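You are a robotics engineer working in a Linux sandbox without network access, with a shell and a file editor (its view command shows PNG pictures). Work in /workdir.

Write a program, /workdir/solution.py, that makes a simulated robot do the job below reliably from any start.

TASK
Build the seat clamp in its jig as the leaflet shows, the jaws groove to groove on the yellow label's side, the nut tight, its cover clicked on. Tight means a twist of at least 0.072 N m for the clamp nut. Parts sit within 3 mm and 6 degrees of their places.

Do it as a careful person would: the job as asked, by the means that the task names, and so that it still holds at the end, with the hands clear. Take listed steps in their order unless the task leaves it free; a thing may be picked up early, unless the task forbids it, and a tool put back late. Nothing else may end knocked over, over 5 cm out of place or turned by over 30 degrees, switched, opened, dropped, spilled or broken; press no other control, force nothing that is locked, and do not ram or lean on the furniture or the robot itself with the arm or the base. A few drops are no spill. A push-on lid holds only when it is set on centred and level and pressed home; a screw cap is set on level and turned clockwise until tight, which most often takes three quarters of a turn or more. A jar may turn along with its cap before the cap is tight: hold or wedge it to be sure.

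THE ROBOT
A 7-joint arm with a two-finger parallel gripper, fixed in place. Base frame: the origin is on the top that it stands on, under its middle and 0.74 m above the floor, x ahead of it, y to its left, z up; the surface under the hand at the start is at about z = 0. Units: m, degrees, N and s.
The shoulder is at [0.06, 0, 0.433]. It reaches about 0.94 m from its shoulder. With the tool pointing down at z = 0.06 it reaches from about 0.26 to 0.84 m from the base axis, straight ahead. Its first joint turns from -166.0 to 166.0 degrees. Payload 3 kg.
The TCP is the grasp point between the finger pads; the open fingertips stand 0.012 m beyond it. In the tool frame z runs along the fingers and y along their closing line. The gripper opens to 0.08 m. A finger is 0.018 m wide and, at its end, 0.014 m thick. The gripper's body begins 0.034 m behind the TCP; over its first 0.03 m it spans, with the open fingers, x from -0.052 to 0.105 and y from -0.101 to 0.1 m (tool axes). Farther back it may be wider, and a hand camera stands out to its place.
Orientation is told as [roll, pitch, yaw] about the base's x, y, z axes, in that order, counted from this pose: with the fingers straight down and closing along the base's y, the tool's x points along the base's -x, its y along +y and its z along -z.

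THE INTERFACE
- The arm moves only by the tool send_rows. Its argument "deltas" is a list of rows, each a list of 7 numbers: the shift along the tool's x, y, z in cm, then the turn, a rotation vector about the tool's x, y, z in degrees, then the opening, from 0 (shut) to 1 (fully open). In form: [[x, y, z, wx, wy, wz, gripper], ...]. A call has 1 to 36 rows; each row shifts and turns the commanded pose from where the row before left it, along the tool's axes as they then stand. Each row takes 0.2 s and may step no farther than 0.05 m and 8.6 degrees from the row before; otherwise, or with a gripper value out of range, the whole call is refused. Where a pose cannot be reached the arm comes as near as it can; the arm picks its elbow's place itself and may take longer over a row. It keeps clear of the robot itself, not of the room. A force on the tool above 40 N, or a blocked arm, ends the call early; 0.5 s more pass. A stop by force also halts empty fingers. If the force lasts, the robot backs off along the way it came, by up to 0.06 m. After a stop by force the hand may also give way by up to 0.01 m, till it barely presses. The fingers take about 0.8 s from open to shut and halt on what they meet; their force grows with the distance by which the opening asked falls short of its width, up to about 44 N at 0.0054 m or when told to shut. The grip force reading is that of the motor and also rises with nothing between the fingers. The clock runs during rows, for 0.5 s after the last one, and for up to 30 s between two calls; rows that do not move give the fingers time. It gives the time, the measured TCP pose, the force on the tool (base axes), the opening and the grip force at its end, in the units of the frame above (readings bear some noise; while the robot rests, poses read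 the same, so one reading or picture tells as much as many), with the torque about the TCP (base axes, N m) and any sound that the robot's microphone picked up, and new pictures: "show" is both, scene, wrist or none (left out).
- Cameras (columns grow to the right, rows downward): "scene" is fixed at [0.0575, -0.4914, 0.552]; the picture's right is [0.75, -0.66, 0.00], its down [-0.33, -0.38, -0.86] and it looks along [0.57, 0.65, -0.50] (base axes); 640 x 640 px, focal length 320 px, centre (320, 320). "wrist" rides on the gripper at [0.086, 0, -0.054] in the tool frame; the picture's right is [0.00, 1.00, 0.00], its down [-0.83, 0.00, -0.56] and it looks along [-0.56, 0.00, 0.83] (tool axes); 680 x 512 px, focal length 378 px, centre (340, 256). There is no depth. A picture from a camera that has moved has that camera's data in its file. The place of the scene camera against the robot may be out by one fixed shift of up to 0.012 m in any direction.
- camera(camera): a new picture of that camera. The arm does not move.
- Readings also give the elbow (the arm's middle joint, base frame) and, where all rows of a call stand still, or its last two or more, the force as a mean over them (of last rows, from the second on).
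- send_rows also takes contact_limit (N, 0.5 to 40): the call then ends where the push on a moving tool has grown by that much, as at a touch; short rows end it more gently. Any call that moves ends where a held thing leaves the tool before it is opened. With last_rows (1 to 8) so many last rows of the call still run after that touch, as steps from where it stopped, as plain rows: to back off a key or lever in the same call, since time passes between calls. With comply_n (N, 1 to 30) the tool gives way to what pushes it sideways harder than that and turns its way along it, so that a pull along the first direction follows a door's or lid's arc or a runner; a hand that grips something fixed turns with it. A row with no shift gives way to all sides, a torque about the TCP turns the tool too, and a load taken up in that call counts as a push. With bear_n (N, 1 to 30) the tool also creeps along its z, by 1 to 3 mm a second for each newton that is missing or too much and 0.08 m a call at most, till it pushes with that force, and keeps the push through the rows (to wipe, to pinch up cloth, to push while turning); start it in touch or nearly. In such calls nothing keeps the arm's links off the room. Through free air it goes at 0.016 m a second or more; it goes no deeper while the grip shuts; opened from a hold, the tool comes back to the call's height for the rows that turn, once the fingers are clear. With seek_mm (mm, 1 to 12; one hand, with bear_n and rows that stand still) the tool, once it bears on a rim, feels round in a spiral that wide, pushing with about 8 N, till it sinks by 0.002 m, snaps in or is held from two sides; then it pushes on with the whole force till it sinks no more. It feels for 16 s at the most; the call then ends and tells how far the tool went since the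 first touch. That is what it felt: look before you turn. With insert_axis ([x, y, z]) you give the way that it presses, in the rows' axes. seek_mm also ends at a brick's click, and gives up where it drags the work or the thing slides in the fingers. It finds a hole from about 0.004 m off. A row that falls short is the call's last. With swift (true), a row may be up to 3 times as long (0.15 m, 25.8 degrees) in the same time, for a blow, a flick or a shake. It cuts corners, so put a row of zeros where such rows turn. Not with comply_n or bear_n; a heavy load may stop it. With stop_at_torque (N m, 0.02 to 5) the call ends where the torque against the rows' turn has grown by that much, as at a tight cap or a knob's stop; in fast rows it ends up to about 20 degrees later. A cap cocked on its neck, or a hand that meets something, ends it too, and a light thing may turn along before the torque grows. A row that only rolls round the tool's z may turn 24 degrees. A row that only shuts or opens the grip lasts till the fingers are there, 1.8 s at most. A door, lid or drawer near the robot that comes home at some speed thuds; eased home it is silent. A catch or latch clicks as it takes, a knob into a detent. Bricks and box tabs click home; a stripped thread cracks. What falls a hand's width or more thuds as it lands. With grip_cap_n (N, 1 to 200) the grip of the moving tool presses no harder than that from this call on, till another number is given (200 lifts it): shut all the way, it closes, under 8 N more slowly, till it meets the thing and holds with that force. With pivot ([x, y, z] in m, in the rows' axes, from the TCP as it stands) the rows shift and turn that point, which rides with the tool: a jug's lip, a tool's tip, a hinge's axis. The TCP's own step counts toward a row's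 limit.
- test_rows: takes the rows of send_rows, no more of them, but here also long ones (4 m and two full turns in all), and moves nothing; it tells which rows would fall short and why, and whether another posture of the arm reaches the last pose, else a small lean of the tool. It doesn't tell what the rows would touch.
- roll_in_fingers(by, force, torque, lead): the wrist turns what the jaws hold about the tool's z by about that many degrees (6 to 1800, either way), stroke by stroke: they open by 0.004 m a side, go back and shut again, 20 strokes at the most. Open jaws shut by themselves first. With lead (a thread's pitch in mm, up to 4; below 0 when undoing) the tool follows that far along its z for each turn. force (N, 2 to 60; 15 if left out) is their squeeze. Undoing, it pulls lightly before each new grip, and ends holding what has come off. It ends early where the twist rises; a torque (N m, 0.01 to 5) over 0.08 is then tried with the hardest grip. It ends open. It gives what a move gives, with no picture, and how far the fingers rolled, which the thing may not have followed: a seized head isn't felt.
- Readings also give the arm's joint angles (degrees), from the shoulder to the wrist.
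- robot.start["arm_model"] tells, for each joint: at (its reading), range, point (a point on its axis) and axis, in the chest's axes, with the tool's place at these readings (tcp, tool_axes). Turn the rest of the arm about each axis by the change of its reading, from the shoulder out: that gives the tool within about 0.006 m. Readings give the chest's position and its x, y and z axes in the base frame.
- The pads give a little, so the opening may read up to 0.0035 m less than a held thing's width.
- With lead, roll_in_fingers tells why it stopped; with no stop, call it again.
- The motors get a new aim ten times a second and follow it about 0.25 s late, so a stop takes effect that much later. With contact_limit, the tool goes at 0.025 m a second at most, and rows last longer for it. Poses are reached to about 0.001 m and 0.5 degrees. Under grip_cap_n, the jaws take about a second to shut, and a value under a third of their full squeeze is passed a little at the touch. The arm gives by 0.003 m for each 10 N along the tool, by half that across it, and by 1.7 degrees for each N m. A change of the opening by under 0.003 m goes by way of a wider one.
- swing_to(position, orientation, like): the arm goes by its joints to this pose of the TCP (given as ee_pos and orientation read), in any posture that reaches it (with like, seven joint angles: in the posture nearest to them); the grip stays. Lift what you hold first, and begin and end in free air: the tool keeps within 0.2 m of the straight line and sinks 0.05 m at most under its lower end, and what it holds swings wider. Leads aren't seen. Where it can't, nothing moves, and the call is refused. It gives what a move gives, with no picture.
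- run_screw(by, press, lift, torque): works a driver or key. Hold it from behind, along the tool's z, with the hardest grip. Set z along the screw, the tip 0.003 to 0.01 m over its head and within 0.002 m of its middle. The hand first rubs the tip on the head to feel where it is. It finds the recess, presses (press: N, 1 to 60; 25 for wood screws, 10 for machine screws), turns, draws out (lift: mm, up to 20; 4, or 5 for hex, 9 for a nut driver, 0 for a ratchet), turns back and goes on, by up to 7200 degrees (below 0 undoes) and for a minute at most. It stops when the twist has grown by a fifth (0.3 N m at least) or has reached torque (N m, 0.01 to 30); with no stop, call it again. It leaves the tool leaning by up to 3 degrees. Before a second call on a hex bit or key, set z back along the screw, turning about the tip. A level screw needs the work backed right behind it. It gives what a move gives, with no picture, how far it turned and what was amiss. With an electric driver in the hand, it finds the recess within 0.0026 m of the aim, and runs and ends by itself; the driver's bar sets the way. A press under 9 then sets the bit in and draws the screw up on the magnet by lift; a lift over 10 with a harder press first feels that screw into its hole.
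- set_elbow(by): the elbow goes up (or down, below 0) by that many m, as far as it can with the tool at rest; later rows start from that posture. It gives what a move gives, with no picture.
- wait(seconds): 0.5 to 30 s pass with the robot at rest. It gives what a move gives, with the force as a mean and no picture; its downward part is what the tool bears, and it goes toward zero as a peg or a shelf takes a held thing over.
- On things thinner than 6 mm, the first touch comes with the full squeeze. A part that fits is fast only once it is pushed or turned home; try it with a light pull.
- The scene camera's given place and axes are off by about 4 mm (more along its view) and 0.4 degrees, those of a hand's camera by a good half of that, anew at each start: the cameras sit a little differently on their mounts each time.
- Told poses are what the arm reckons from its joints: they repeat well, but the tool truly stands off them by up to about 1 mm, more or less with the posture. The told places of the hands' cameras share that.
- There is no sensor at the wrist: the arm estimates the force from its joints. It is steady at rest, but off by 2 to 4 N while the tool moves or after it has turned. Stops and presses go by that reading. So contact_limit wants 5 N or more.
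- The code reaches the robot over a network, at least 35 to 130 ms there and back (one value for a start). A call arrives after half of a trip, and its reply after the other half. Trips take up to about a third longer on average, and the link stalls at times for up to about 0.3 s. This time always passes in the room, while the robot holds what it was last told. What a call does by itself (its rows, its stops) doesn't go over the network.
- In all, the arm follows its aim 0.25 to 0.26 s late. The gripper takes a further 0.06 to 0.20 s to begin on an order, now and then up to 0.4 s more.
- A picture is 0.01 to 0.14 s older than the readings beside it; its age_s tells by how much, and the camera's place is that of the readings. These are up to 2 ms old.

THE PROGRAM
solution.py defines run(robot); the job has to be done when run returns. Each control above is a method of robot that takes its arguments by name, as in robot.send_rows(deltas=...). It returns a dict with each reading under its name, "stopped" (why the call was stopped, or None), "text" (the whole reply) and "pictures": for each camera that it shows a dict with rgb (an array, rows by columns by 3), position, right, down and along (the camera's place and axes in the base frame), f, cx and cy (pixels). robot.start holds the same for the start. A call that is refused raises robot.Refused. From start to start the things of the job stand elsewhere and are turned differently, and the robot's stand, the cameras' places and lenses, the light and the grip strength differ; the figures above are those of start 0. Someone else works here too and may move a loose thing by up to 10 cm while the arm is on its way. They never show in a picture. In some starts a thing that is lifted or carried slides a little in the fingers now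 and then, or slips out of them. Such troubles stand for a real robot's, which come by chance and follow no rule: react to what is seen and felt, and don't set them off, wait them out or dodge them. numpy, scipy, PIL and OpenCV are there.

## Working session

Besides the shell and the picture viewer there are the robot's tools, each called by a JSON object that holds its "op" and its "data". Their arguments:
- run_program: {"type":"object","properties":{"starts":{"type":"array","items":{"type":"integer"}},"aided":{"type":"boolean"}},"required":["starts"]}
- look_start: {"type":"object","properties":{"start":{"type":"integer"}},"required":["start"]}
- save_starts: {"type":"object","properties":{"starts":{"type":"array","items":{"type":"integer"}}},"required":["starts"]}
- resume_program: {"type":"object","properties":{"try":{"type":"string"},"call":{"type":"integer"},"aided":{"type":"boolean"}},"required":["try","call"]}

Start 0 reads:
t: 0.0
ee_pos: [0.5203, 0.168, 0.2752]
orientation: [0.0, 0.1, 0.0]
force: [0.0, 0.0, 0.0]
wrist_torque: [0.0, 0.0, 0.0]
width: 0.08
grip_force: 0.0
joint angles: [20.0, 4.5, 0.0, 138.9, 0.0, 36.7, 20.1]
elbow: [0.1608, 0.0371, 0.742]
chest position: [0.0001, 0.0001, 0.433]
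chest axes: [[1.0, -0.0002, 0.0], [0.0002, 1.0, 0.0], [0.0, 0.0, 1.0]]
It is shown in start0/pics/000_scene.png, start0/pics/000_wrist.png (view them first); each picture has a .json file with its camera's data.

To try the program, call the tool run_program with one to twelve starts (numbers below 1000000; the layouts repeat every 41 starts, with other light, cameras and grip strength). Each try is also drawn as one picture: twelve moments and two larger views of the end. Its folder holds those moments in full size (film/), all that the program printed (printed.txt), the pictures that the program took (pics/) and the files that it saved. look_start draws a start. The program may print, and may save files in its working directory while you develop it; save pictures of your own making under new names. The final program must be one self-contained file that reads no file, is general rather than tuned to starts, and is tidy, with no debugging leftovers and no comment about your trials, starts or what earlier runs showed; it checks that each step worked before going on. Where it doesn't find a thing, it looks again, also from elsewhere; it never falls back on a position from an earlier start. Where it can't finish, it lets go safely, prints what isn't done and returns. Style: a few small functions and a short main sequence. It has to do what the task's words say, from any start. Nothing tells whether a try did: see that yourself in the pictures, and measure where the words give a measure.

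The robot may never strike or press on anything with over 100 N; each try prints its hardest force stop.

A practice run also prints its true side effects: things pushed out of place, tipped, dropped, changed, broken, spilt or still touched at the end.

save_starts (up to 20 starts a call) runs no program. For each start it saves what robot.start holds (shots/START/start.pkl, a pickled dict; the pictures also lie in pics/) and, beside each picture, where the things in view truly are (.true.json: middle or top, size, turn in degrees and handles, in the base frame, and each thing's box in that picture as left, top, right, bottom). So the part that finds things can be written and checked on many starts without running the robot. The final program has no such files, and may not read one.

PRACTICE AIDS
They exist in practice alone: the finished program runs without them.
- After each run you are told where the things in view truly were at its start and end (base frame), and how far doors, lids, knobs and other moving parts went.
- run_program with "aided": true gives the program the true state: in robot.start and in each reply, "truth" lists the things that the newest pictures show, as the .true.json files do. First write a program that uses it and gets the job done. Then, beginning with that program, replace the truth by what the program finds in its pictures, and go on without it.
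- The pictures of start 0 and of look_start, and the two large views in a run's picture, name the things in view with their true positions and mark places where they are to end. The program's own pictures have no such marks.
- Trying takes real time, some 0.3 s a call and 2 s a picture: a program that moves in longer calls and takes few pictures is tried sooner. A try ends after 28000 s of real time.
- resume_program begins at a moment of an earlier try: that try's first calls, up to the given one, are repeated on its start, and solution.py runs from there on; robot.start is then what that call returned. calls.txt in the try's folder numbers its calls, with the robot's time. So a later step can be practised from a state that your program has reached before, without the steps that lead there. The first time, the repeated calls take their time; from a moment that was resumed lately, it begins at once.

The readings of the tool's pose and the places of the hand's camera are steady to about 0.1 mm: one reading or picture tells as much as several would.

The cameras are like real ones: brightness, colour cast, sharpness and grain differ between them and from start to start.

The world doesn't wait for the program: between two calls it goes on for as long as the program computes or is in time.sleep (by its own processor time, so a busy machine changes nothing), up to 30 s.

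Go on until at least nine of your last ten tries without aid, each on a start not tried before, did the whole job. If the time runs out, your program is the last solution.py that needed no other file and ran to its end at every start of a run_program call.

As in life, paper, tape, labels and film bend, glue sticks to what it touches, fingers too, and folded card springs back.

```bash
cd /workdir; ls -laR . | head -50; cat start0/pics/*.json; nproc; free -g
```

```text
.:
total 16
drwxr-xr-x  4 agent agent 4096 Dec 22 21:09 .
drwxr-xr-x 22 root  root  4096 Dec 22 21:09 ..
drwxr-xr-x  2 agent agent 4096 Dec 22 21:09 pics
drwxr-xr-x  3 agent agent 4096 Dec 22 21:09 start0

./pics:
total 8
drwxr-xr-x 2 agent agent 4096 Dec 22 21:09 .
drwxr-xr-x 4 agent agent 4096 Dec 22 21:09 ..

./start0:
total 12
drwxr-xr-x 3 agent agent 4096 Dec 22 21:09 .
drwxr-xr-x 4 agent agent 4096 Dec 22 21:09 ..
drwxr-xr-x 2 agent agent 4096 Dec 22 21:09 pics

./start0/pics:
total 940
drwxr-xr-x 2 agent agent   4096 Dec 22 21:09 .
drwxr-xr-x 3 agent agent   4096 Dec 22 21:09 ..
-rw-r--r-- 1 agent agent    198 Jan  1  1970 000_scene.json
-rw-r--r-- 1 agent agent 473766 Jan  1  1970 000_scene.png
-rw-r--r-- 1 agent agent    194 Jan  1  1970 000_wrist.json
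-rw-r--r-- 1 agent agent 469197 Jan  1  1970 000_wrist.png
{"position": [0.0575, -0.4914, 0.552], "right": [0.7533, -0.6576, 0.0], "down": [-0.3316, -0.3798, -0.8636], "along": [0.5679, 0.6506, -0.5042], "f": 320.4, "cx": 320.0, "cy": 320.0, "age_s": 0.095}{"position": [0.4354, 0.1669, 0.3297], "right": [-0.0, 1.0, -0.0006], "down": [0.8287, 0.0004, 0.5598], "along": [0.5598, -0.0005, -0.8287], "f": 378.3, "cx": 340.0, "cy": 256.0, "age_s": 0.051}2
               total        used        free      shared  buff/cache   available
Mem:               3           0           3           0           0           3
Swap:              0           0           0
```

View /workdir/start0/pics/000_scene.png

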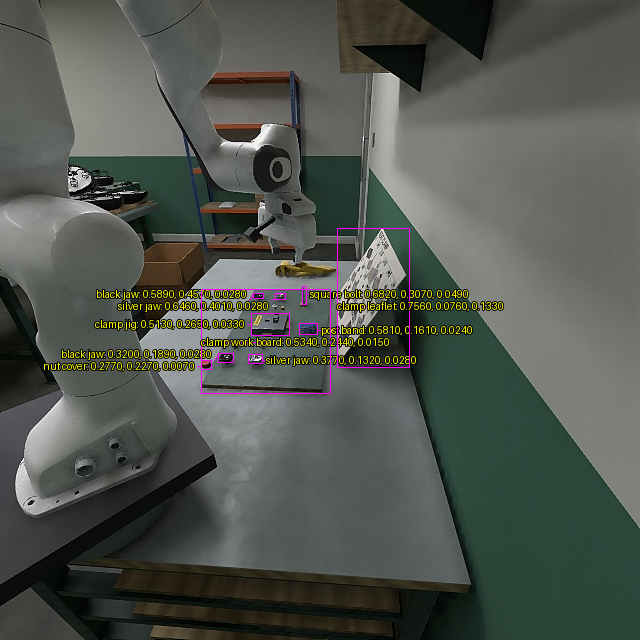

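View /workdir/start0/pics/000_wrist.png

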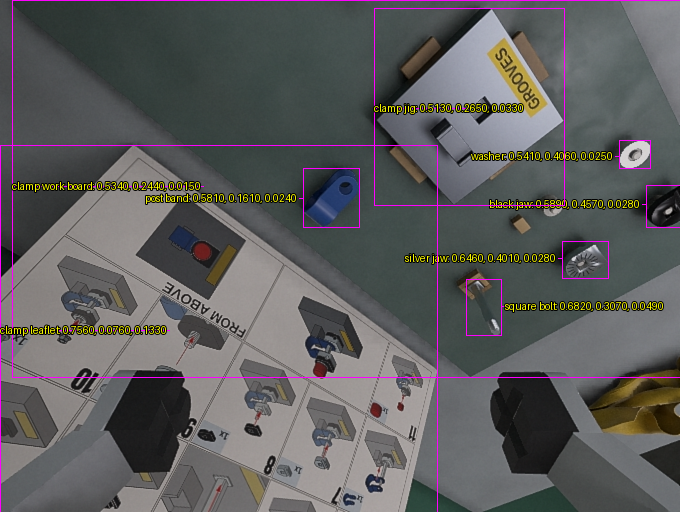

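{"op": "save_starts", "data": {"starts": [0,1,2,3,4,5,6,7,8,9,10,11,12,13,14,15,16,17,18,19]}}

```text
shots/0: start.pkl, pics/000_scene.true.json, pics/000_wrist.true.json
shots/1: start.pkl, pics/000_scene.true.json, pics/000_wrist.true.json
shots/2: start.pkl, pics/000_scene.true.json, pics/000_wrist.true.json
shots/3: start.pkl, pics/000_scene.true.json, pics/000_wrist.true.json
shots/4: start.pkl, pics/000_scene.true.json, pics/000_wrist.true.json
shots/5: start.pkl, pics/000_scene.true.json, pics/000_wrist.true.json
shots/6: start.pkl, pics/000_scene.true.json, pics/000_wrist.true.json
shots/7: start.pkl, pics/000_scene.true.json, pics/000_wrist.true.json
shots/8: start.pkl, pics/000_scene.true.json, pics/000_wrist.true.json
shots/9: start.pkl, pics/000_scene.true.json, pics/000_wrist.true.json
shots/10: start.pkl, pics/000_scene.true.json, pics/000_wrist.true.json
shots/11: start.pkl, pics/000_scene.true.json, pics/000_wrist.true.json
shots/12: start.pkl, pics/000_scene.true.json, pics/000_wrist.true.json
shots/13: start.pkl, pics/000_scene.true.json, pics/000_wrist.true.json
shots/14: start.pkl, pics/000_scene.true.json, pics/000_wrist.true.json
shots/15: start.pkl, pics/000_scene.true.json, pics/000_wrist.true.json
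shots/16: start.pkl, pics/000_scene.true.json, pics/000_wrist.true.json
shots/17: start.pkl, pics/000_scene.true.json, pics/000_wrist.true.json
shots/18: start.pkl, pics/000_scene.true.json, pics/000_wrist.true.json
shots/19: start.pkl, pics/000_scene.true.json, pics/000_wrist.true.json
```

```bash
cd /workdir; ls -R shots | head -30; ls pics | head; for f in shots/0/pics/*.true.json; do echo $f; cat $f; echo; done
```

```text
shots:
0
1
10
11
12
13
14
15
16
17
18
19
2
3
4
5
6
7
8
9

shots/0:
pics
start.pkl

shots/0/pics:
000_scene.json
000_scene.png
000_scene.true.json
shots/0/pics/000_scene.true.json
{"time_s": 0.0, "things": [{"name": "square bolt", "centre": [0.682, 0.307, 0.049], "size": [0.013, 0.013, 0.074], "yaw": -135.0, "tilt": 0, "foot_top_z": [0.012, 0.086], "box": [302, 286, 306, 304]}, {"name": "washer", "centre": [0.541, 0.406, 0.025], "size": [0.022, 0.021, 0.002], "yaw": -135.0, "tilt": 0, "foot_top_z": [0.024, 0.026]}, {"name": "black jaw", "centre": [0.589, 0.457, 0.028], "size": [0.03, 0.033, 0.007], "yaw": -135.0, "tilt": 0, "foot_top_z": [0.024, 0.031], "box": [253, 293, 263, 298]}, {"name": "silver jaw", "centre": [0.646, 0.401, 0.028], "size": [0.03, 0.033, 0.008], "yaw": 45.0, "tilt": 180, "foot_top_z": [0.024, 0.032], "box": [275, 293, 285, 299]}, {"name": "post band", "centre": [0.581, 0.161, 0.024], "size": [0.022, 0.053, 0.027], "yaw": -133.0, "tilt": 5, "foot_top_z": [0.009, 0.04], "box": [299, 323, 317, 334]}, {"name": "silver jaw", "centre": [0.377, 0.132, 0.028], "size": [0.03, 0.033, 0.008], "yaw": -135.0, "tilt": 0, "foot_top_z": [0.024, 0.032], "box": [248, 354, 262, 363]}, {"name": "black jaw", "centre": [0.32, 0.189, 0.028], "size": [0.03, 0.033, 0.007], "yaw": 45.0, "tilt": 180, "foot_top_z": [0.024, 0.031], "box": [218, 353, 233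, 362]}, {"name": "nut cover", "centre": [0.277, 0.227, 0.007], "size": [0.024, 0.024, 0.013], "yaw": 36.0, "tilt": 0, "foot_top_z": [0.0, 0.013], "box": [201, 360, 211, 369]}, {"name": "clamp jig", "centre": [0.513, 0.265, 0.033], "size": [0.1, 0.1, 0.042], "yaw": -135.0, "tilt": 0, "foot_top_z": [0.012, 0.054], "box": [251, 313, 289, 335]}, {"name": "clamp work board", "centre": [0.534, 0.244, 0.015], "size": [0.56, 0.3, 0.029], "yaw": -135.0, "tilt": 0, "foot_top_z": [0.0, 0.029], "box": [201, 289, 330, 393]}, {"name": "clamp leaflet", "centre": [0.756, 0.076, 0.133], "size": [0.42, 0.193, 0.265], "yaw": -134.0, "tilt": 0, "foot_top_z": [0.0, 0.265], "box": [337, 228, 409, 367]}]}
shots/0/pics/000_wrist.true.json
{"time_s": 0.0, "things": [{"name": "square bolt", "centre": [0.682, 0.307, 0.049], "size": [0.013, 0.013, 0.074], "yaw": -135.0, "tilt": 0, "foot_top_z": [0.012, 0.086], "box": [466, 279, 501, 335]}, {"name": "washer", "centre": [0.541, 0.406, 0.025], "size": [0.022, 0.021, 0.002], "yaw": -135.0, "tilt": 0, "foot_top_z": [0.024, 0.026], "box": [619, 140, 650, 168]}, {"name": "black jaw", "centre": [0.589, 0.457, 0.028], "size": [0.03, 0.033, 0.007], "yaw": -135.0, "tilt": 0, "foot_top_z": [0.024, 0.031], "box": [646, 185, 680, 227]}, {"name": "silver jaw", "centre": [0.646, 0.401, 0.028], "size": [0.03, 0.033, 0.008], "yaw": 45.0, "tilt": 180, "foot_top_z": [0.024, 0.032], "box": [562, 241, 608, 278]}, {"name": "post band", "centre": [0.581, 0.161, 0.024], "size": [0.022, 0.053, 0.027], "yaw": -133.0, "tilt": 5, "foot_top_z": [0.009, 0.04], "box": [303, 168, 359, 227]}, {"name": "silver jaw", "centre": [0.377, 0.132, 0.028], "size": [0.03, 0.033, 0.008], "yaw": -135.0, "tilt": 0, "foot_top_z": [0.024, 0.032]}, {"name": "black jaw", "centre": [0.32, 0.189, 0.028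], "size": [0.03, 0.033, 0.007], "yaw": 45.0, "tilt": 180, "foot_top_z": [0.024, 0.031]}, {"name": "nut cover", "centre": [0.277, 0.227, 0.007], "size": [0.024, 0.024, 0.013], "yaw": 36.0, "tilt": 0, "foot_top_z": [0.0, 0.013]}, {"name": "clamp jig", "centre": [0.513, 0.265, 0.033], "size": [0.1, 0.1, 0.042], "yaw": -135.0, "tilt": 0, "foot_top_z": [0.012, 0.054], "box": [374, 8, 564, 205]}, {"name": "clamp work board", "centre": [0.534, 0.244, 0.015], "size": [0.56, 0.3, 0.029], "yaw": -135.0, "tilt": 0, "foot_top_z": [0.0, 0.029], "box": [12, 0, 680, 377]}, {"name": "clamp leaflet", "centre": [0.756, 0.076, 0.133], "size": [0.42, 0.193, 0.265], "yaw": -134.0, "tilt": 0, "foot_top_z": [0.0, 0.265], "box": [0, 145, 437, 512]}]}
```

{"op": "save_starts", "data": {"starts": [20,21,22,23,24,25,26,27,28,29,30,31,32,33,34,35,36,37,38,39]}}

```text
shots/20: start.pkl, pics/000_scene.true.json, pics/000_wrist.true.json
shots/21: start.pkl, pics/000_scene.true.json, pics/000_wrist.true.json
shots/22: start.pkl, pics/000_scene.true.json, pics/000_wrist.true.json
shots/23: start.pkl, pics/000_scene.true.json, pics/000_wrist.true.json
shots/24: start.pkl, pics/000_scene.true.json, pics/000_wrist.true.json
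shots/25: start.pkl, pics/000_scene.true.json, pics/000_wrist.true.json
shots/26: start.pkl, pics/000_scene.true.json, pics/000_wrist.true.json
shots/27: start.pkl, pics/000_scene.true.json, pics/000_wrist.true.json
shots/28: start.pkl, pics/000_scene.true.json, pics/000_wrist.true.json
shots/29: start.pkl, pics/000_scene.true.json, pics/000_wrist.true.json
shots/30: start.pkl, pics/000_scene.true.json, pics/000_wrist.true.json
shots/31: start.pkl, pics/000_scene.true.json, pics/000_wrist.true.json
shots/32: start.pkl, pics/000_scene.true.json, pics/000_wrist.true.json
shots/33: start.pkl, pics/000_scene.true.json, pics/000_wrist.true.json
shots/34: start.pkl, pics/000_scene.true.json, pics/000_wrist.true.json
shots/35: start.pkl, pics/000_scene.true.json, pics/000_wrist.true.json
shots/36: start.pkl, pics/000_scene.true.json, pics/000_wrist.true.json
shots/37: start.pkl, pics/000_scene.true.json, pics/000_wrist.true.json
shots/38: start.pkl, pics/000_scene.true.json, pics/000_wrist.true.json
shots/39: start.pkl, pics/000_scene.true.json, pics/000_wrist.true.json
```

```bash
cd /workdir; python3 -c "
import pickle,json
s=pickle.load(open('shots/0/start.pkl','rb'))
for k,v in s.items():
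    if k!='pictures': print(k,v)
import numpy as np
for i in range(20):
    T={}
    s=pickle.load(open(f'shots/{i}/start.pkl','rb'))
    th=json.load(open(f'shots/{i}/pics/000_scene.true.json'))['things']
    b=[t for t in th if t['name']=='clamp work board'][0]
    a=np.radians(b['yaw']);R=np.array([[np.cos(a),np.sin(a)],[-np.sin(a),np.cos(a)]])
    print(i,'board',b['centre'],b['yaw'],s['ee_pos'],s['orientation'],np.round(s['pictures']['scene']['position'],2))
    if i<8:
      for t in th:
        p=R@(np.array(t['centre'][:2])-b['centre'][:2])
        print('    ',t['name'],np.round(p,3),t['foot_top_z'],(t['yaw']-b['yaw']+180)%360-180,t['tilt'],t['size'])
"; python3 -c "import cv2,scipy,numpy;print(cv2.__version__,scipy.__version__,numpy.__version__)"; pip list 2>/dev/null
```

```text
stopped None
text t: 0.0
ee_pos: [0.5203, 0.168, 0.2752]
orientation: [0.0, 0.1, 0.0]
force: [0.0, 0.0, 0.0]
wrist_torque: [0.0, 0.0, 0.0]
width: 0.08
grip_force: 0.0
joint angles: [20.0, 4.5, 0.0, 138.9, 0.0, 36.7, 20.1]
elbow: [0.1608, 0.0371, 0.742]
chest position: [0.0001, 0.0001, 0.433]
chest axes: [[1.0, -0.0002, 0.0], [0.0002, 1.0, 0.0], [0.0, 0.0, 1.0]]
t 0.0
ee_pos [0.5203, 0.168, 0.2752]
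orientation [0.0, 0.1, 0.0]
force [0.0, 0.0, 0.0]
wrist_torque [0.0, 0.0, 0.0]
width 0.08
grip_force 0.0
joint angles [20.0, 4.5, 0.0, 138.9, 0.0, 36.7, 20.1]
elbow [0.1608, 0.0371, 0.742]
chest position [0.0001, 0.0001, 0.433]
chest axes [[1.0, -0.0002, 0.0], [0.0002, 1.0, 0.0], [0.0, 0.0, 1.0]]
arm_model {'at': [20.02, 4.54, 0.03, 138.87, -0.02, 36.68, 20.08], 'range': [[-164.0, 164.0], [-99.0, 99.0], [-164.0, 164.0], [6.0, 174.0], [-164.0, 164.0], [-33.0, 179.0], [-209.0, 119.0]], 'point': [[0.06, 0.0, 0.0], [0.06, 0.0, 0.0], [0.0835, 0.0086, 0.315], [0.1607, 0.0367, 0.3085], [0.438, 0.1379, 0.0494], [0.438, 0.1379, 0.0494], [0.5205, 0.1681, -0.0577]], 'axis': [[0.0, 0.0, 1.0], [-0.3423, 0.9396, 0.0], [0.0743, 0.0271, 0.9969], [-0.3428, 0.9394, 0.0], [0.5601, 0.2044, -0.8028], [-0.3431, 0.9393, -0.0002], [-0.0013, -0.0007, -1.0]], 'slides': [False, False, False, False, False, False, False], 'tcp': [0.5204, 0.168, -0.1577], 'tool_axes': [[-1.0, 0.0003, 0.0013], [0.0003, 1.0, -0.0007], [-0.0013, -0.0007, -1.0]]}
0 board [0.534, 0.244, 0.015] -135.0 [0.5203, 0.168, 0.2752] [0.0, 0.1, 0.0] [ 0.06 -0.49  0.55]
     square bolt [-0.149  0.06 ] [0.012, 0.086] 0.0 0 [0.013, 0.013, 0.074]
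     washer [-0.12 -0.11] [0.024, 0.026] 0.0 0 [0.022, 0.021, 0.002]
     black jaw [-0.19  -0.112] [0.024, 0.031] 0.0 0 [0.03, 0.033, 0.007]
     silver jaw [-0.19  -0.032] [0.024, 0.032] -180.0 180 [0.03, 0.033, 0.008]
     post band [0.025 0.092] [0.009, 0.04] 2.0 5 [0.022, 0.053, 0.027]
     silver jaw [ 0.19  -0.032] [0.024, 0.032] 0.0 0 [0.03, 0.033, 0.008]
     black jaw [ 0.19  -0.112] [0.024, 0.031] -180.0 180 [0.03, 0.033, 0.007]
     nut cover [ 0.194 -0.17 ] [0.0, 0.013] 171.0 0 [0.024, 0.024, 0.013]
     clamp jig [-0.   -0.03] [0.012, 0.054] 0.0 0 [0.1, 0.1, 0.042]
     clamp work board [0. 0.] [0.0, 0.029] 0.0 0 [0.56, 0.3, 0.029]
     clamp leaflet [-0.038  0.276] [0.0, 0.265] 1.0 0 [0.42, 0.193, 0.265]
1 board [0.138, -0.499, 0.015] 135.0 [0.1979, -0.3255, 0.3621] [0.0, 0.0, 0.0] [ 0.06 -0.5   0.71]
     square bolt [-0.15   0.059] [0.012, 0.086] 0.0 0 [0.013, 0.013, 0.074]
     washer [-0.12 -0.11] [0.024, 0.026] 0.0 0 [0.022, 0.021, 0.002]
     black jaw [-0.19  -0.112] [0.024, 0.031] 0.0 0 [0.03, 0.033, 0.007]
     silver jaw [-0.19  -0.033] [0.024, 0.032] -180.0 180 [0.03, 0.033, 0.008]
     post band [-0.128  0.132] [0.009, 0.04] 113.0 5 [0.022, 0.053, 0.027]
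     silver jaw [ 0.19  -0.032] [0.024, 0.032] 0.0 0 [0.03, 0.033, 0.008]
     black jaw [ 0.19  -0.112] [0.024, 0.031] -180.0 180 [0.03, 0.033, 0.007]
     washer [ 0.12 -0.11] [0.024, 0.026] 0.0 0 [0.022, 0.021, 0.002]
     clamp nut [ 0.121 -0.03 ] [0.024, 0.032] 0.0 0 [0.017, 0.017, 0.008]
     nut cover [-0.036  0.073] [0.012, 0.025] -129.0 0 [0.024, 0.024, 0.013]
     clamp jig [ 0.001 -0.03 ] [0.012, 0.054] 0.0 0 [0.1, 0.1, 0.042]
     clamp work board [0. 0.] [0.0, 0.029] 0.0 0 [0.56, 0.3, 0.029]
4.12.0 1.16.1 2.3.5Traceback (most recent call last):
  File "<string>", line 11, in <module>
    b=[t for t in th if t['name']=='clamp work board'][0]
      ~~~~~~~~~~~~~~~~~~~~~~~~~~~~~~~~~~~~~~~~~~~~~~~~^^^
IndexError: list index out of range
```

```bash
cd /workdir; mkdir -p dev; cat > dev/lay.py <<'E'
import pickle,json
import numpy as np
for i in range(40):
    s=pickle.load(open(f'shots/{i}/start.pkl','rb'))
    th=json.load(open(f'shots/{i}/pics/000_scene.true.json'))['things']
    b=[t for t in th if t['name']=='clamp work board']
    if not b:
        print(i,'NO BOARD',s['ee_pos'],np.round(s['pictures']['scene']['position'],2),np.round(s['pictures']['scene']['along'],2),[(t['name'],t['centre']) for t in th]);continue
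    b=b[0]
    a=np.radians(b['yaw']);R=np.array([[np.cos(a),np.sin(a)],[-np.sin(a),np.cos(a)]])
    print(i,'board',b['centre'],b['yaw'],s['ee_pos'],s['orientation'],np.round(s['pictures']['scene']['position'],2),'boxed' if 'box' in b else 'notinscene')
    out=[]
    for t in th:
        p=R@(np.array(t['centre'][:2])-b['centre'][:2])
        if t['name'] in('post band','nut cover','clamp leaflet') or t['name'] not in ('square bolt','washer','black jaw','silver jaw','clamp nut','clamp jig','clamp work board'):
            out.append(f"{t['name']} {np.round(p,3)} z{t['foot_top_z'][0]} y{(t['yaw']-b['yaw']+180)%360-180} t{t['tilt']}")
    print('      ',' | '.join(out))
E
python3 dev/lay.py
```

```text
0 board [0.534, 0.244, 0.015] -135.0 [0.5203, 0.168, 0.2752] [0.0, 0.1, 0.0] [ 0.06 -0.49  0.55] boxed
       post band [0.025 0.092] z0.009 y2.0 t5 | nut cover [ 0.194 -0.17 ] z0.0 y171.0 t0 | clamp leaflet [-0.038  0.276] z0.0 y1.0 t0
1 board [0.138, -0.499, 0.015] 135.0 [0.1979, -0.3255, 0.3621] [0.0, 0.0, 0.0] [ 0.06 -0.5   0.71] boxed
       post band [-0.128  0.132] z0.009 y113.0 t5 | nut cover [-0.036  0.073] z0.012 y-129.0 t0
2 NO BOARD [0.2618, 0.4032, 0.325] [0.4  0.65 0.71] [-0.24 -0.26 -0.94] [('square bolt', [0.647, 0.201, 0.049]), ('washer', [0.506, 0.3, 0.025]), ('black jaw', [0.554, 0.351, 0.028]), ('silver jaw', [0.61, 0.295, 0.028]), ('post band', [0.573, 0.006, 0.024]), ('silver jaw', [0.342, 0.026, 0.028]), ('black jaw', [0.285, 0.083, 0.028]), ('washer', [0.336, 0.131, 0.025]), ('clamp nut', [0.392, 0.074, 0.028]), ('nut cover', [0.47, 0.001, 0.019]), ('clamp jig', [0.477, 0.159, 0.033])]
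3 board [0.255, 0.5, 0.015] -90.0 [0.2063, 0.4456, 0.3215] [-0.1, 0.0, 0.0] [ 0.4  -0.49  0.71] boxed
       post band [ 0.11  -0.173] z-0.003 y-143.0 t5 | nut cover [0.039 0.138] z0.012 y-133.0 t0 | clamp leaflet [0.001 0.268] z0.0 y0.0 t0
4 NO BOARD [0.4432, -0.197, 0.3112] [0.22 0.64 0.71] [ 0.38 -0.76 -0.52] [('square bolt', [0.753, 0.237, 0.049]), ('washer', [0.612, 0.336, 0.025]), ('black jaw', [0.66, 0.387, 0.028]), ('silver jaw', [0.716, 0.33, 0.028]), ('post band', [0.552, 0.043, 0.024]), ('silver jaw', [0.448, 0.062, 0.028]), ('black jaw', [0.391, 0.118, 0.028]), ('clamp nut', [0.499, 0.11, 0.028]), ('nut cover', [0.278, 0.096, 0.007]), ('clamp leaflet', [0.781, -0.028, 0.133])]
5 NO BOARD [0.4233, 0.2371, 0.3519] [0.06 0.5  0.71] [ 0.47 -0.16 -0.87] [('square bolt', [0.265, 0.65, 0.049]), ('washer', [0.095, 0.62, 0.025]), ('black jaw', [0.093, 0.69, 0.028]), ('silver jaw', [0.173, 0.69, 0.028]), ('post band', [0.25, 0.491, 0.024]), ('silver jaw', [0.173, 0.31, 0.028]), ('black jaw', [0.093, 0.31, 0.028]), ('washer', [0.095, 0.38, 0.025]), ('clamp nut', [0.175, 0.38, 0.028]), ('nut cover', [0.042, 0.514, 0.007]), ('clamp leaflet', [0.476, 0.496, 0.133])]
6 board [0.534, 0.173, 0.015] -135.0 [0.479, 0.0875, 0.3514] [0.0, -0.1, 0.0] [ 0.06 -0.64  0.71] boxed
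       post band [-0.113 -0.161] z-0.001 y90.0 t84 | nut cover [ 0.057 -0.187] z0.0 y-44.0 t180 | clamp leaflet [-0.006  0.279] z0.0 y1.0 t0
7 board [0.499, 0.279, 0.015] -135.0 [0.3323, 0.3533, 0.2693] [0.0, 0.0, 0.0] [0.23 0.64 0.55] boxed
       post band [-0.238 -0.088] z0.009 y-166.0 t5 | nut cover [-0.039 -0.192] z0.0 y-136.0 t0
8 board [0.534, 0.244, 0.015] -135.0 [0.5511, 0.0468, 0.2875] [0.0, 0.0, -0.1] [ 0.05 -0.49  0.55] boxed
       post band [0.135 0.083] z0.009 y-94.0 t5 | nut cover [-0.053  0.112] z0.012 y96.0 t0 | clamp leaflet [-0.068  0.276] z0.0 y2.0 t0
9 board [0.5, -0.105, 0.015] 180.0 [0.4671, 0.1305, 0.3219] [0.0, 0.0, -0.1] [0.4  0.64 0.55] boxed
       post band [-0.095 -0.184] z-0.003 y1.0 t5 | nut cover [ 0.098 -0.189] z0.0 y-110.0 t0
10 NO BOARD [0.227, 0.3954, 0.3078] [0.4  0.49 0.55] [-0.24 -0.58 -0.78] [('square bolt', [0.682, 0.237, 0.049]), ('washer', [0.541, 0.336, 0.025]), ('black jaw', [0.589, 0.387, 0.028]), ('silver jaw', [0.646, 0.33, 0.028]), ('post band', [0.77, 0.244, 0.024]), ('silver jaw', [0.377, 0.061, 0.028]), ('black jaw', [0.32, 0.118, 0.028]), ('washer', [0.371, 0.166, 0.025]), ('clamp nut', [0.428, 0.11, 0.028]), ('nut cover', [0.25, 0.092, 0.019])]
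11 NO BOARD [0.4719, -0.1127, 0.2744] [0.06 0.64 0.55] [ 0.75 -0.48 -0.46] [('square bolt', [0.647, 0.343, 0.049]), ('washer', [0.506, 0.442, 0.025]), ('black jaw', [0.554, 0.493, 0.028]), ('silver jaw', [0.61, 0.436, 0.028]), ('post band', [0.504, 0.143, 0.024]), ('silver jaw', [0.342, 0.168, 0.028]), ('black jaw', [0.285, 0.224, 0.028]), ('washer', [0.336, 0.272, 0.025]), ('clamp nut', [0.392, 0.216, 0.028]), ('nut cover', [0.629, 0.216, 0.019]), ('clamp leaflet', [0.693, 0.085, 0.133])]
12 board [0.205, 0.5, 0.015] -90.0 [0.4068, 0.3202, 0.2772] [0.0, 0.0, 0.0] [0.22 0.64 0.71] boxed
       post band [-0.252 -0.113] z0.009 y-36.0 t5 | nut cover [-0.08  -0.126] z0.012 y92.0 t0 | clamp leaflet [-0.03   0.282] z0.0 y1.0 t0
13 NO BOARD [0.285, 0.336, 0.3558] [ 0.06 -0.49  0.71] [ 0.46  0.72 -0.52] [('square bolt', [0.682, 0.166, 0.049]), ('washer', [0.541, 0.265, 0.025]), ('black jaw', [0.589, 0.316, 0.028]), ('silver jaw', [0.646, 0.259, 0.028]), ('post band', [0.52, 0.023, 0.024]), ('silver jaw', [0.377, -0.009, 0.028]), ('black jaw', [0.32, 0.047, 0.028]), ('washer', [0.371, 0.095, 0.025]), ('clamp nut', [0.428, 0.039, 0.028]), ('nut cover', [0.371, -0.091, 0.019])]
14 board [0.534, 0.173, 0.015] -135.0 [0.431, -0.1322, 0.2599] [0.0, 0.0, 0.0] [0.23 0.64 0.55] boxed
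       post band [-0.065 -0.13 ] z0.009 y108.0 t5 | nut cover [-0.125  0.124] z0.012 y-134.0 t0 | clamp leaflet [-0.002  0.275] z0.0 y1.0 t0
15 NO BOARD [0.2184, 0.4299, 0.2612] [ 0.06 -0.64  0.72] [ 0.6   0.77 -0.23] [('square bolt', [0.682, 0.237, 0.049]), ('washer', [0.541, 0.336, 0.025]), ('black jaw', [0.589, 0.387, 0.028]), ('silver jaw', [0.646, 0.33, 0.028]), ('post band', [0.549, 0.459, 0.012]), ('silver jaw', [0.377, 0.062, 0.028]), ('black jaw', [0.32, 0.118, 0.028]), ('washer', [0.371, 0.166, 0.025]), ('clamp nut', [0.428, 0.11, 0.028]), ('nut cover', [0.336, 0.318, 0.007]), ('clamp jig', [0.513, 0.194, 0.033])]
16 board [0.569, 0.208, 0.015] -135.0 [0.3883, 0.29, 0.2573] [0.0, 0.0, -0.1] [ 0.23 -0.49  0.71] boxed
       post band [-0.058  0.081] z0.009 y-114.0 t5 | nut cover [0.151 0.105] z0.012 y-32.0 t0
17 board [0.569, 0.208, 0.015] -135.0 [0.3382, 0.3189, 0.2923] [0.0, 0.0, 0.0] [ 0.06 -0.49  0.56] boxed
       post band [-0.11   0.128] z0.009 y-147.0 t5 | nut cover [0.076 0.083] z0.012 y-55.0 t0
18 board [0.534, 0.173, 0.015] -135.0 [0.4389, 0.3479, 0.3348] [0.1, 0.0, -0.1] [0.06 0.5  0.55] boxed
       post band [0.136 0.13 ] z0.009 y114.0 t5 | nut cover [0.254 0.071] z0.012 y-1.0 t0
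19 board [0.569, 0.138, 0.015] -135.0 [0.4845, 0.0091, 0.3153] [0.0, 0.2, 0.2] [0.22 0.64 0.55] boxed
       post band [0.068 0.062] z0.009 y94.0 t5 | nut cover [ 0.322 -0.106] z0.0 y-153.0 t180 | clamp leaflet [0.042 0.265] z0.0 y0.0 t0
20 board [0.105, 0.5, 0.015] -90.0 [-0.0205, 0.4387, 0.2567] [-0.1, 0.0, 0.0] [0.22 0.5  0.55] boxed
       post band [0.129 0.138] z0.008 y152.0 t6 | nut cover [0.177 0.074] z0.012 y176.0 t0 | clamp leaflet [0.    0.275] z0.0 y0.0 t0
21 board [0.45, -0.205, 0.015] 180.0 [0.5132, -0.0183, 0.349] [0.0, 0.0, 0.0] [0.05 0.49 0.55] boxed
       post band [ 0.076 -0.194] z-0.003 y73.0 t5 | nut cover [-0.099 -0.047] z0.012 y-19.0 t0
22 board [0.499, 0.279, 0.015] -135.0 [0.2689, 0.4036, 0.3405] [0.0, 0.0, 0.0] [0.4  0.64 0.55] boxed
       post band [0.016 0.135] z0.008 y-175.0 t7 | nut cover [0.059 0.146] z0.012 y-127.0 t0
23 board [0.463, 0.315, 0.015] -135.0 [0.3551, 0.3305, 0.291] [0.0, 0.0, 0.0] [0.06 0.64 0.71] boxed
       post band [0.129 0.083] z0.009 y85.0 t5 | nut cover [0.084 0.148] z0.012 y131.0 t0 | clamp leaflet [-0.014  0.28 ] z0.0 y0.0 t0
24 board [0.605, 0.173, 0.015] -135.0 [0.4744, -0.0443, 0.3447] [0.0, 0.0, 0.0] [ 0.05 -0.64  0.55] boxed
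       post band [-0.085  0.068] z0.009 y7.0 t5 | nut cover [-0.185  0.103] z0.012 y118.0 t0 | clamp leaflet [0.033 0.269] z0.0 y0.0 t0
25 board [0.255, 0.5, 0.015] -90.0 [0.4979, 0.256, 0.2723] [0.0, -0.1, 0.1] [0.06 0.65 0.71] boxed
       post band [-0.232 -0.184] z-0.003 y73.0 t5 | nut cover [-0.063 -0.109] z0.012 y-156.0 t0 | clamp leaflet [-0.037  0.269] z0.0 y0.0 t0
26 board [0.173, -0.463, 0.015] 135.0 [0.3307, -0.3268, 0.2959] [0.0, 0.1, 0.1] [ 0.22 -0.64  0.55] boxed
       post band [0.051 0.072] z0.009 y-142.0 t5 | nut cover [ 0.157 -0.269] z0.0 y74.0 t0
27 board [0.605, 0.173, 0.015] -135.0 [0.5135, 0.1862, 0.3339] [0.0, 0.1, 0.0] [0.06 0.49 0.55] boxed
       post band [-0.286 -0.029] z-0.004 y107.0 t25 | nut cover [-0.013  0.096] z0.012 y57.0 t0 | clamp leaflet [-0.     0.274] z0.0 y0.0 t0
28 board [0.534, 0.244, 0.015] -135.0 [0.4377, 0.2917, 0.3572] [0.0, 0.0, 0.0] [0.22 0.64 0.55] boxed
       post band [-0.233  0.08 ] z0.009 y-169.0 t5 | nut cover [ 0.221 -0.203] z0.0 y38.0 t0
29 NO BOARD [0.1115, 0.4957, 0.3624] [0.4  0.65 0.71] [-0.2  -0.18 -0.96] [('square bolt', [0.612, 0.378, 0.049]), ('washer', [0.47, 0.477, 0.025]), ('black jaw', [0.518, 0.528, 0.028]), ('silver jaw', [0.575, 0.472, 0.028]), ('post band', [0.594, 0.558, 0.024]), ('silver jaw', [0.306, 0.203, 0.028]), ('black jaw', [0.25, 0.259, 0.028]), ('washer', [0.301, 0.308, 0.025]), ('clamp nut', [0.357, 0.251, 0.028]), ('nut cover', [0.472, 0.191, 0.019])]
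30 NO BOARD [0.1389, 0.4108, 0.3399] [0.22 0.64 0.55] [ 0.11 -0.7  -0.7 ] [('square bolt', [0.647, 0.343, 0.049]), ('washer', [0.506, 0.442, 0.025]), ('black jaw', [0.554, 0.493, 0.028]), ('silver jaw', [0.61, 0.436, 0.028]), ('post band', [0.316, 0.342, 0.012]), ('silver jaw', [0.342, 0.168, 0.028]), ('black jaw', [0.285, 0.224, 0.028]), ('washer', [0.336, 0.272, 0.025]), ('clamp nut', [0.392, 0.216, 0.028]), ('nut cover', [0.397, 0.335, 0.019])]
31 board [0.569, 0.208, 0.015] -135.0 [0.5064, 0.0064, 0.2921] [0.0, 0.0, 0.0] [0.06 0.49 0.55] boxed
       post band [ 0.101 -0.206] z-0.003 y-36.0 t5 | nut cover [-0.015 -0.237] z0.0 y140.0 t0 | clamp leaflet [0.001 0.276] z0.0 y-2.0 t0
32 board [0.463, 0.315, 0.015] -135.0 [0.2543, 0.3711, 0.3026] [0.0, 0.0, 0.0] [0.05 0.65 0.71] boxed
       post band [-0.098 -0.074] z0.009 y86.0 t5 | nut cover [-0.107  0.091] z0.012 y174.0 t0
33 board [0.569, 0.209, 0.015] -135.0 [0.4782, -0.0788, 0.2713] [0.1, 0.1, -0.2] [0.23 0.64 0.55] boxed
       post band [ 0.081 -0.187] z-0.003 y-44.0 t5 | nut cover [0.018 0.059] z0.012 y-107.0 t0 | clamp leaflet [-0.058  0.27 ] z0.0 y-1.0 t0
34 board [0.45, -0.205, 0.015] 180.0 [0.4789, 0.0762, 0.3276] [0.0, 0.0, 0.0] [0.4  0.64 0.71] boxed
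       post band [-0.201 -0.18 ] z-0.003 y51.0 t5 | nut cover [0.223 0.067] z0.012 y128.0 t0
35 board [0.534, 0.244, 0.015] -135.0 [0.4764, 0.0911, 0.3192] [0.1, 0.0, -0.1] [0.06 0.64 0.71] boxed
       post band [0.163 0.042] z0.009 y169.0 t5 | nut cover [ 0.071 -0.209] z0.0 y-35.0 t0 | clamp leaflet [0.012 0.269] z0.0 y0.0 t0
36 NO BOARD [0.505, -0.0678, 0.3453] [0.22 0.64 0.55] [ 0.31 -0.76 -0.58] [('square bolt', [0.647, 0.343, 0.049]), ('washer', [0.506, 0.442, 0.025]), ('black jaw', [0.554, 0.493, 0.028]), ('silver jaw', [0.61, 0.436, 0.028]), ('post band', [0.409, 0.38, 0.024]), ('silver jaw', [0.342, 0.168, 0.028]), ('black jaw', [0.285, 0.224, 0.028]), ('washer', [0.336, 0.272, 0.025]), ('clamp nut', [0.392, 0.216, 0.028]), ('nut cover', [0.425, 0.18, 0.019]), ('clamp leaflet', [0.684, 0.083, 0.133])]
37 board [0.605, 0.173, 0.015] -135.0 [0.484, 0.0343, 0.3504] [0.0, 0.0, 0.0] [0.4  0.49 0.55] boxed
       post band [-0.226  0.04 ] z0.009 y81.0 t5 | nut cover [0.126 0.174] z0.0 y-119.0 t180 | clamp leaflet [0.011 0.283] z0.0 y0.0 t0
38 board [0.605, 0.173, 0.015] -135.0 [0.4956, 0.2145, 0.3386] [0.0, 0.1, 0.0] [0.06 0.64 0.55] boxed
       post band [-0.288 -0.018] z-0.004 y87.0 t26 | nut cover [ 0.069 -0.142] z0.012 y115.0 t0
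39 board [0.569, 0.138, 0.015] -135.0 [0.4962, 0.2589, 0.2777] [0.0, 0.0, 0.0] [ 0.23 -0.49  0.55] boxed
       post band [-0.207  0.049] z0.009 y-6.0 t5 | nut cover [ 0.191 -0.216] z0.0 y80.0 t0 | clamp leaflet [0.01  0.273] z0.0 y1.0 t0
```

```bash
cd /workdir; cat > dev/mont.py <<'E'
import sys,cv2,numpy as np
def mont(files,out,cols,w):
    ims=[]
    for f in files:
        im=cv2.imread(f); h=int(im.shape[0]*w/im.shape[1]); im=cv2.resize(im,(w,h),interpolation=cv2.INTER_AREA)
        cv2.putText(im,f[-28:],(3,12),0,0.4,(0,255,255),1); ims.append(im)
    H=max(i.shape[0] for i in ims)
    ims=[np.pad(i,((0,H-i.shape[0]),(0,0),(0,0))) for i in ims]
    while len(ims)%cols: ims.append(np.zeros_like(ims[0]))
    cv2.imwrite(out,np.vstack([np.hstack(ims[i:i+cols]) for i in range(0,len(ims),cols)]))
if __name__=='__main__':
    mont(sys.argv[4:],sys.argv[1],int(sys.argv[2]),int(sys.argv[3]))
E
python3 dev/mont.py dev/m1.png 4 480 $(for i in 1 2 3 4 5 6 7 8 9 10 11 12; do echo shots/$i/pics/000_scene.png; done); python3 dev/mont.py dev/m2.png 4 480 $(for i in 1 2 3 4 5 6 7 8 9 10 11 12; do echo shots/$i/pics/000_wrist.png; done)
```

```text
(no output)
```

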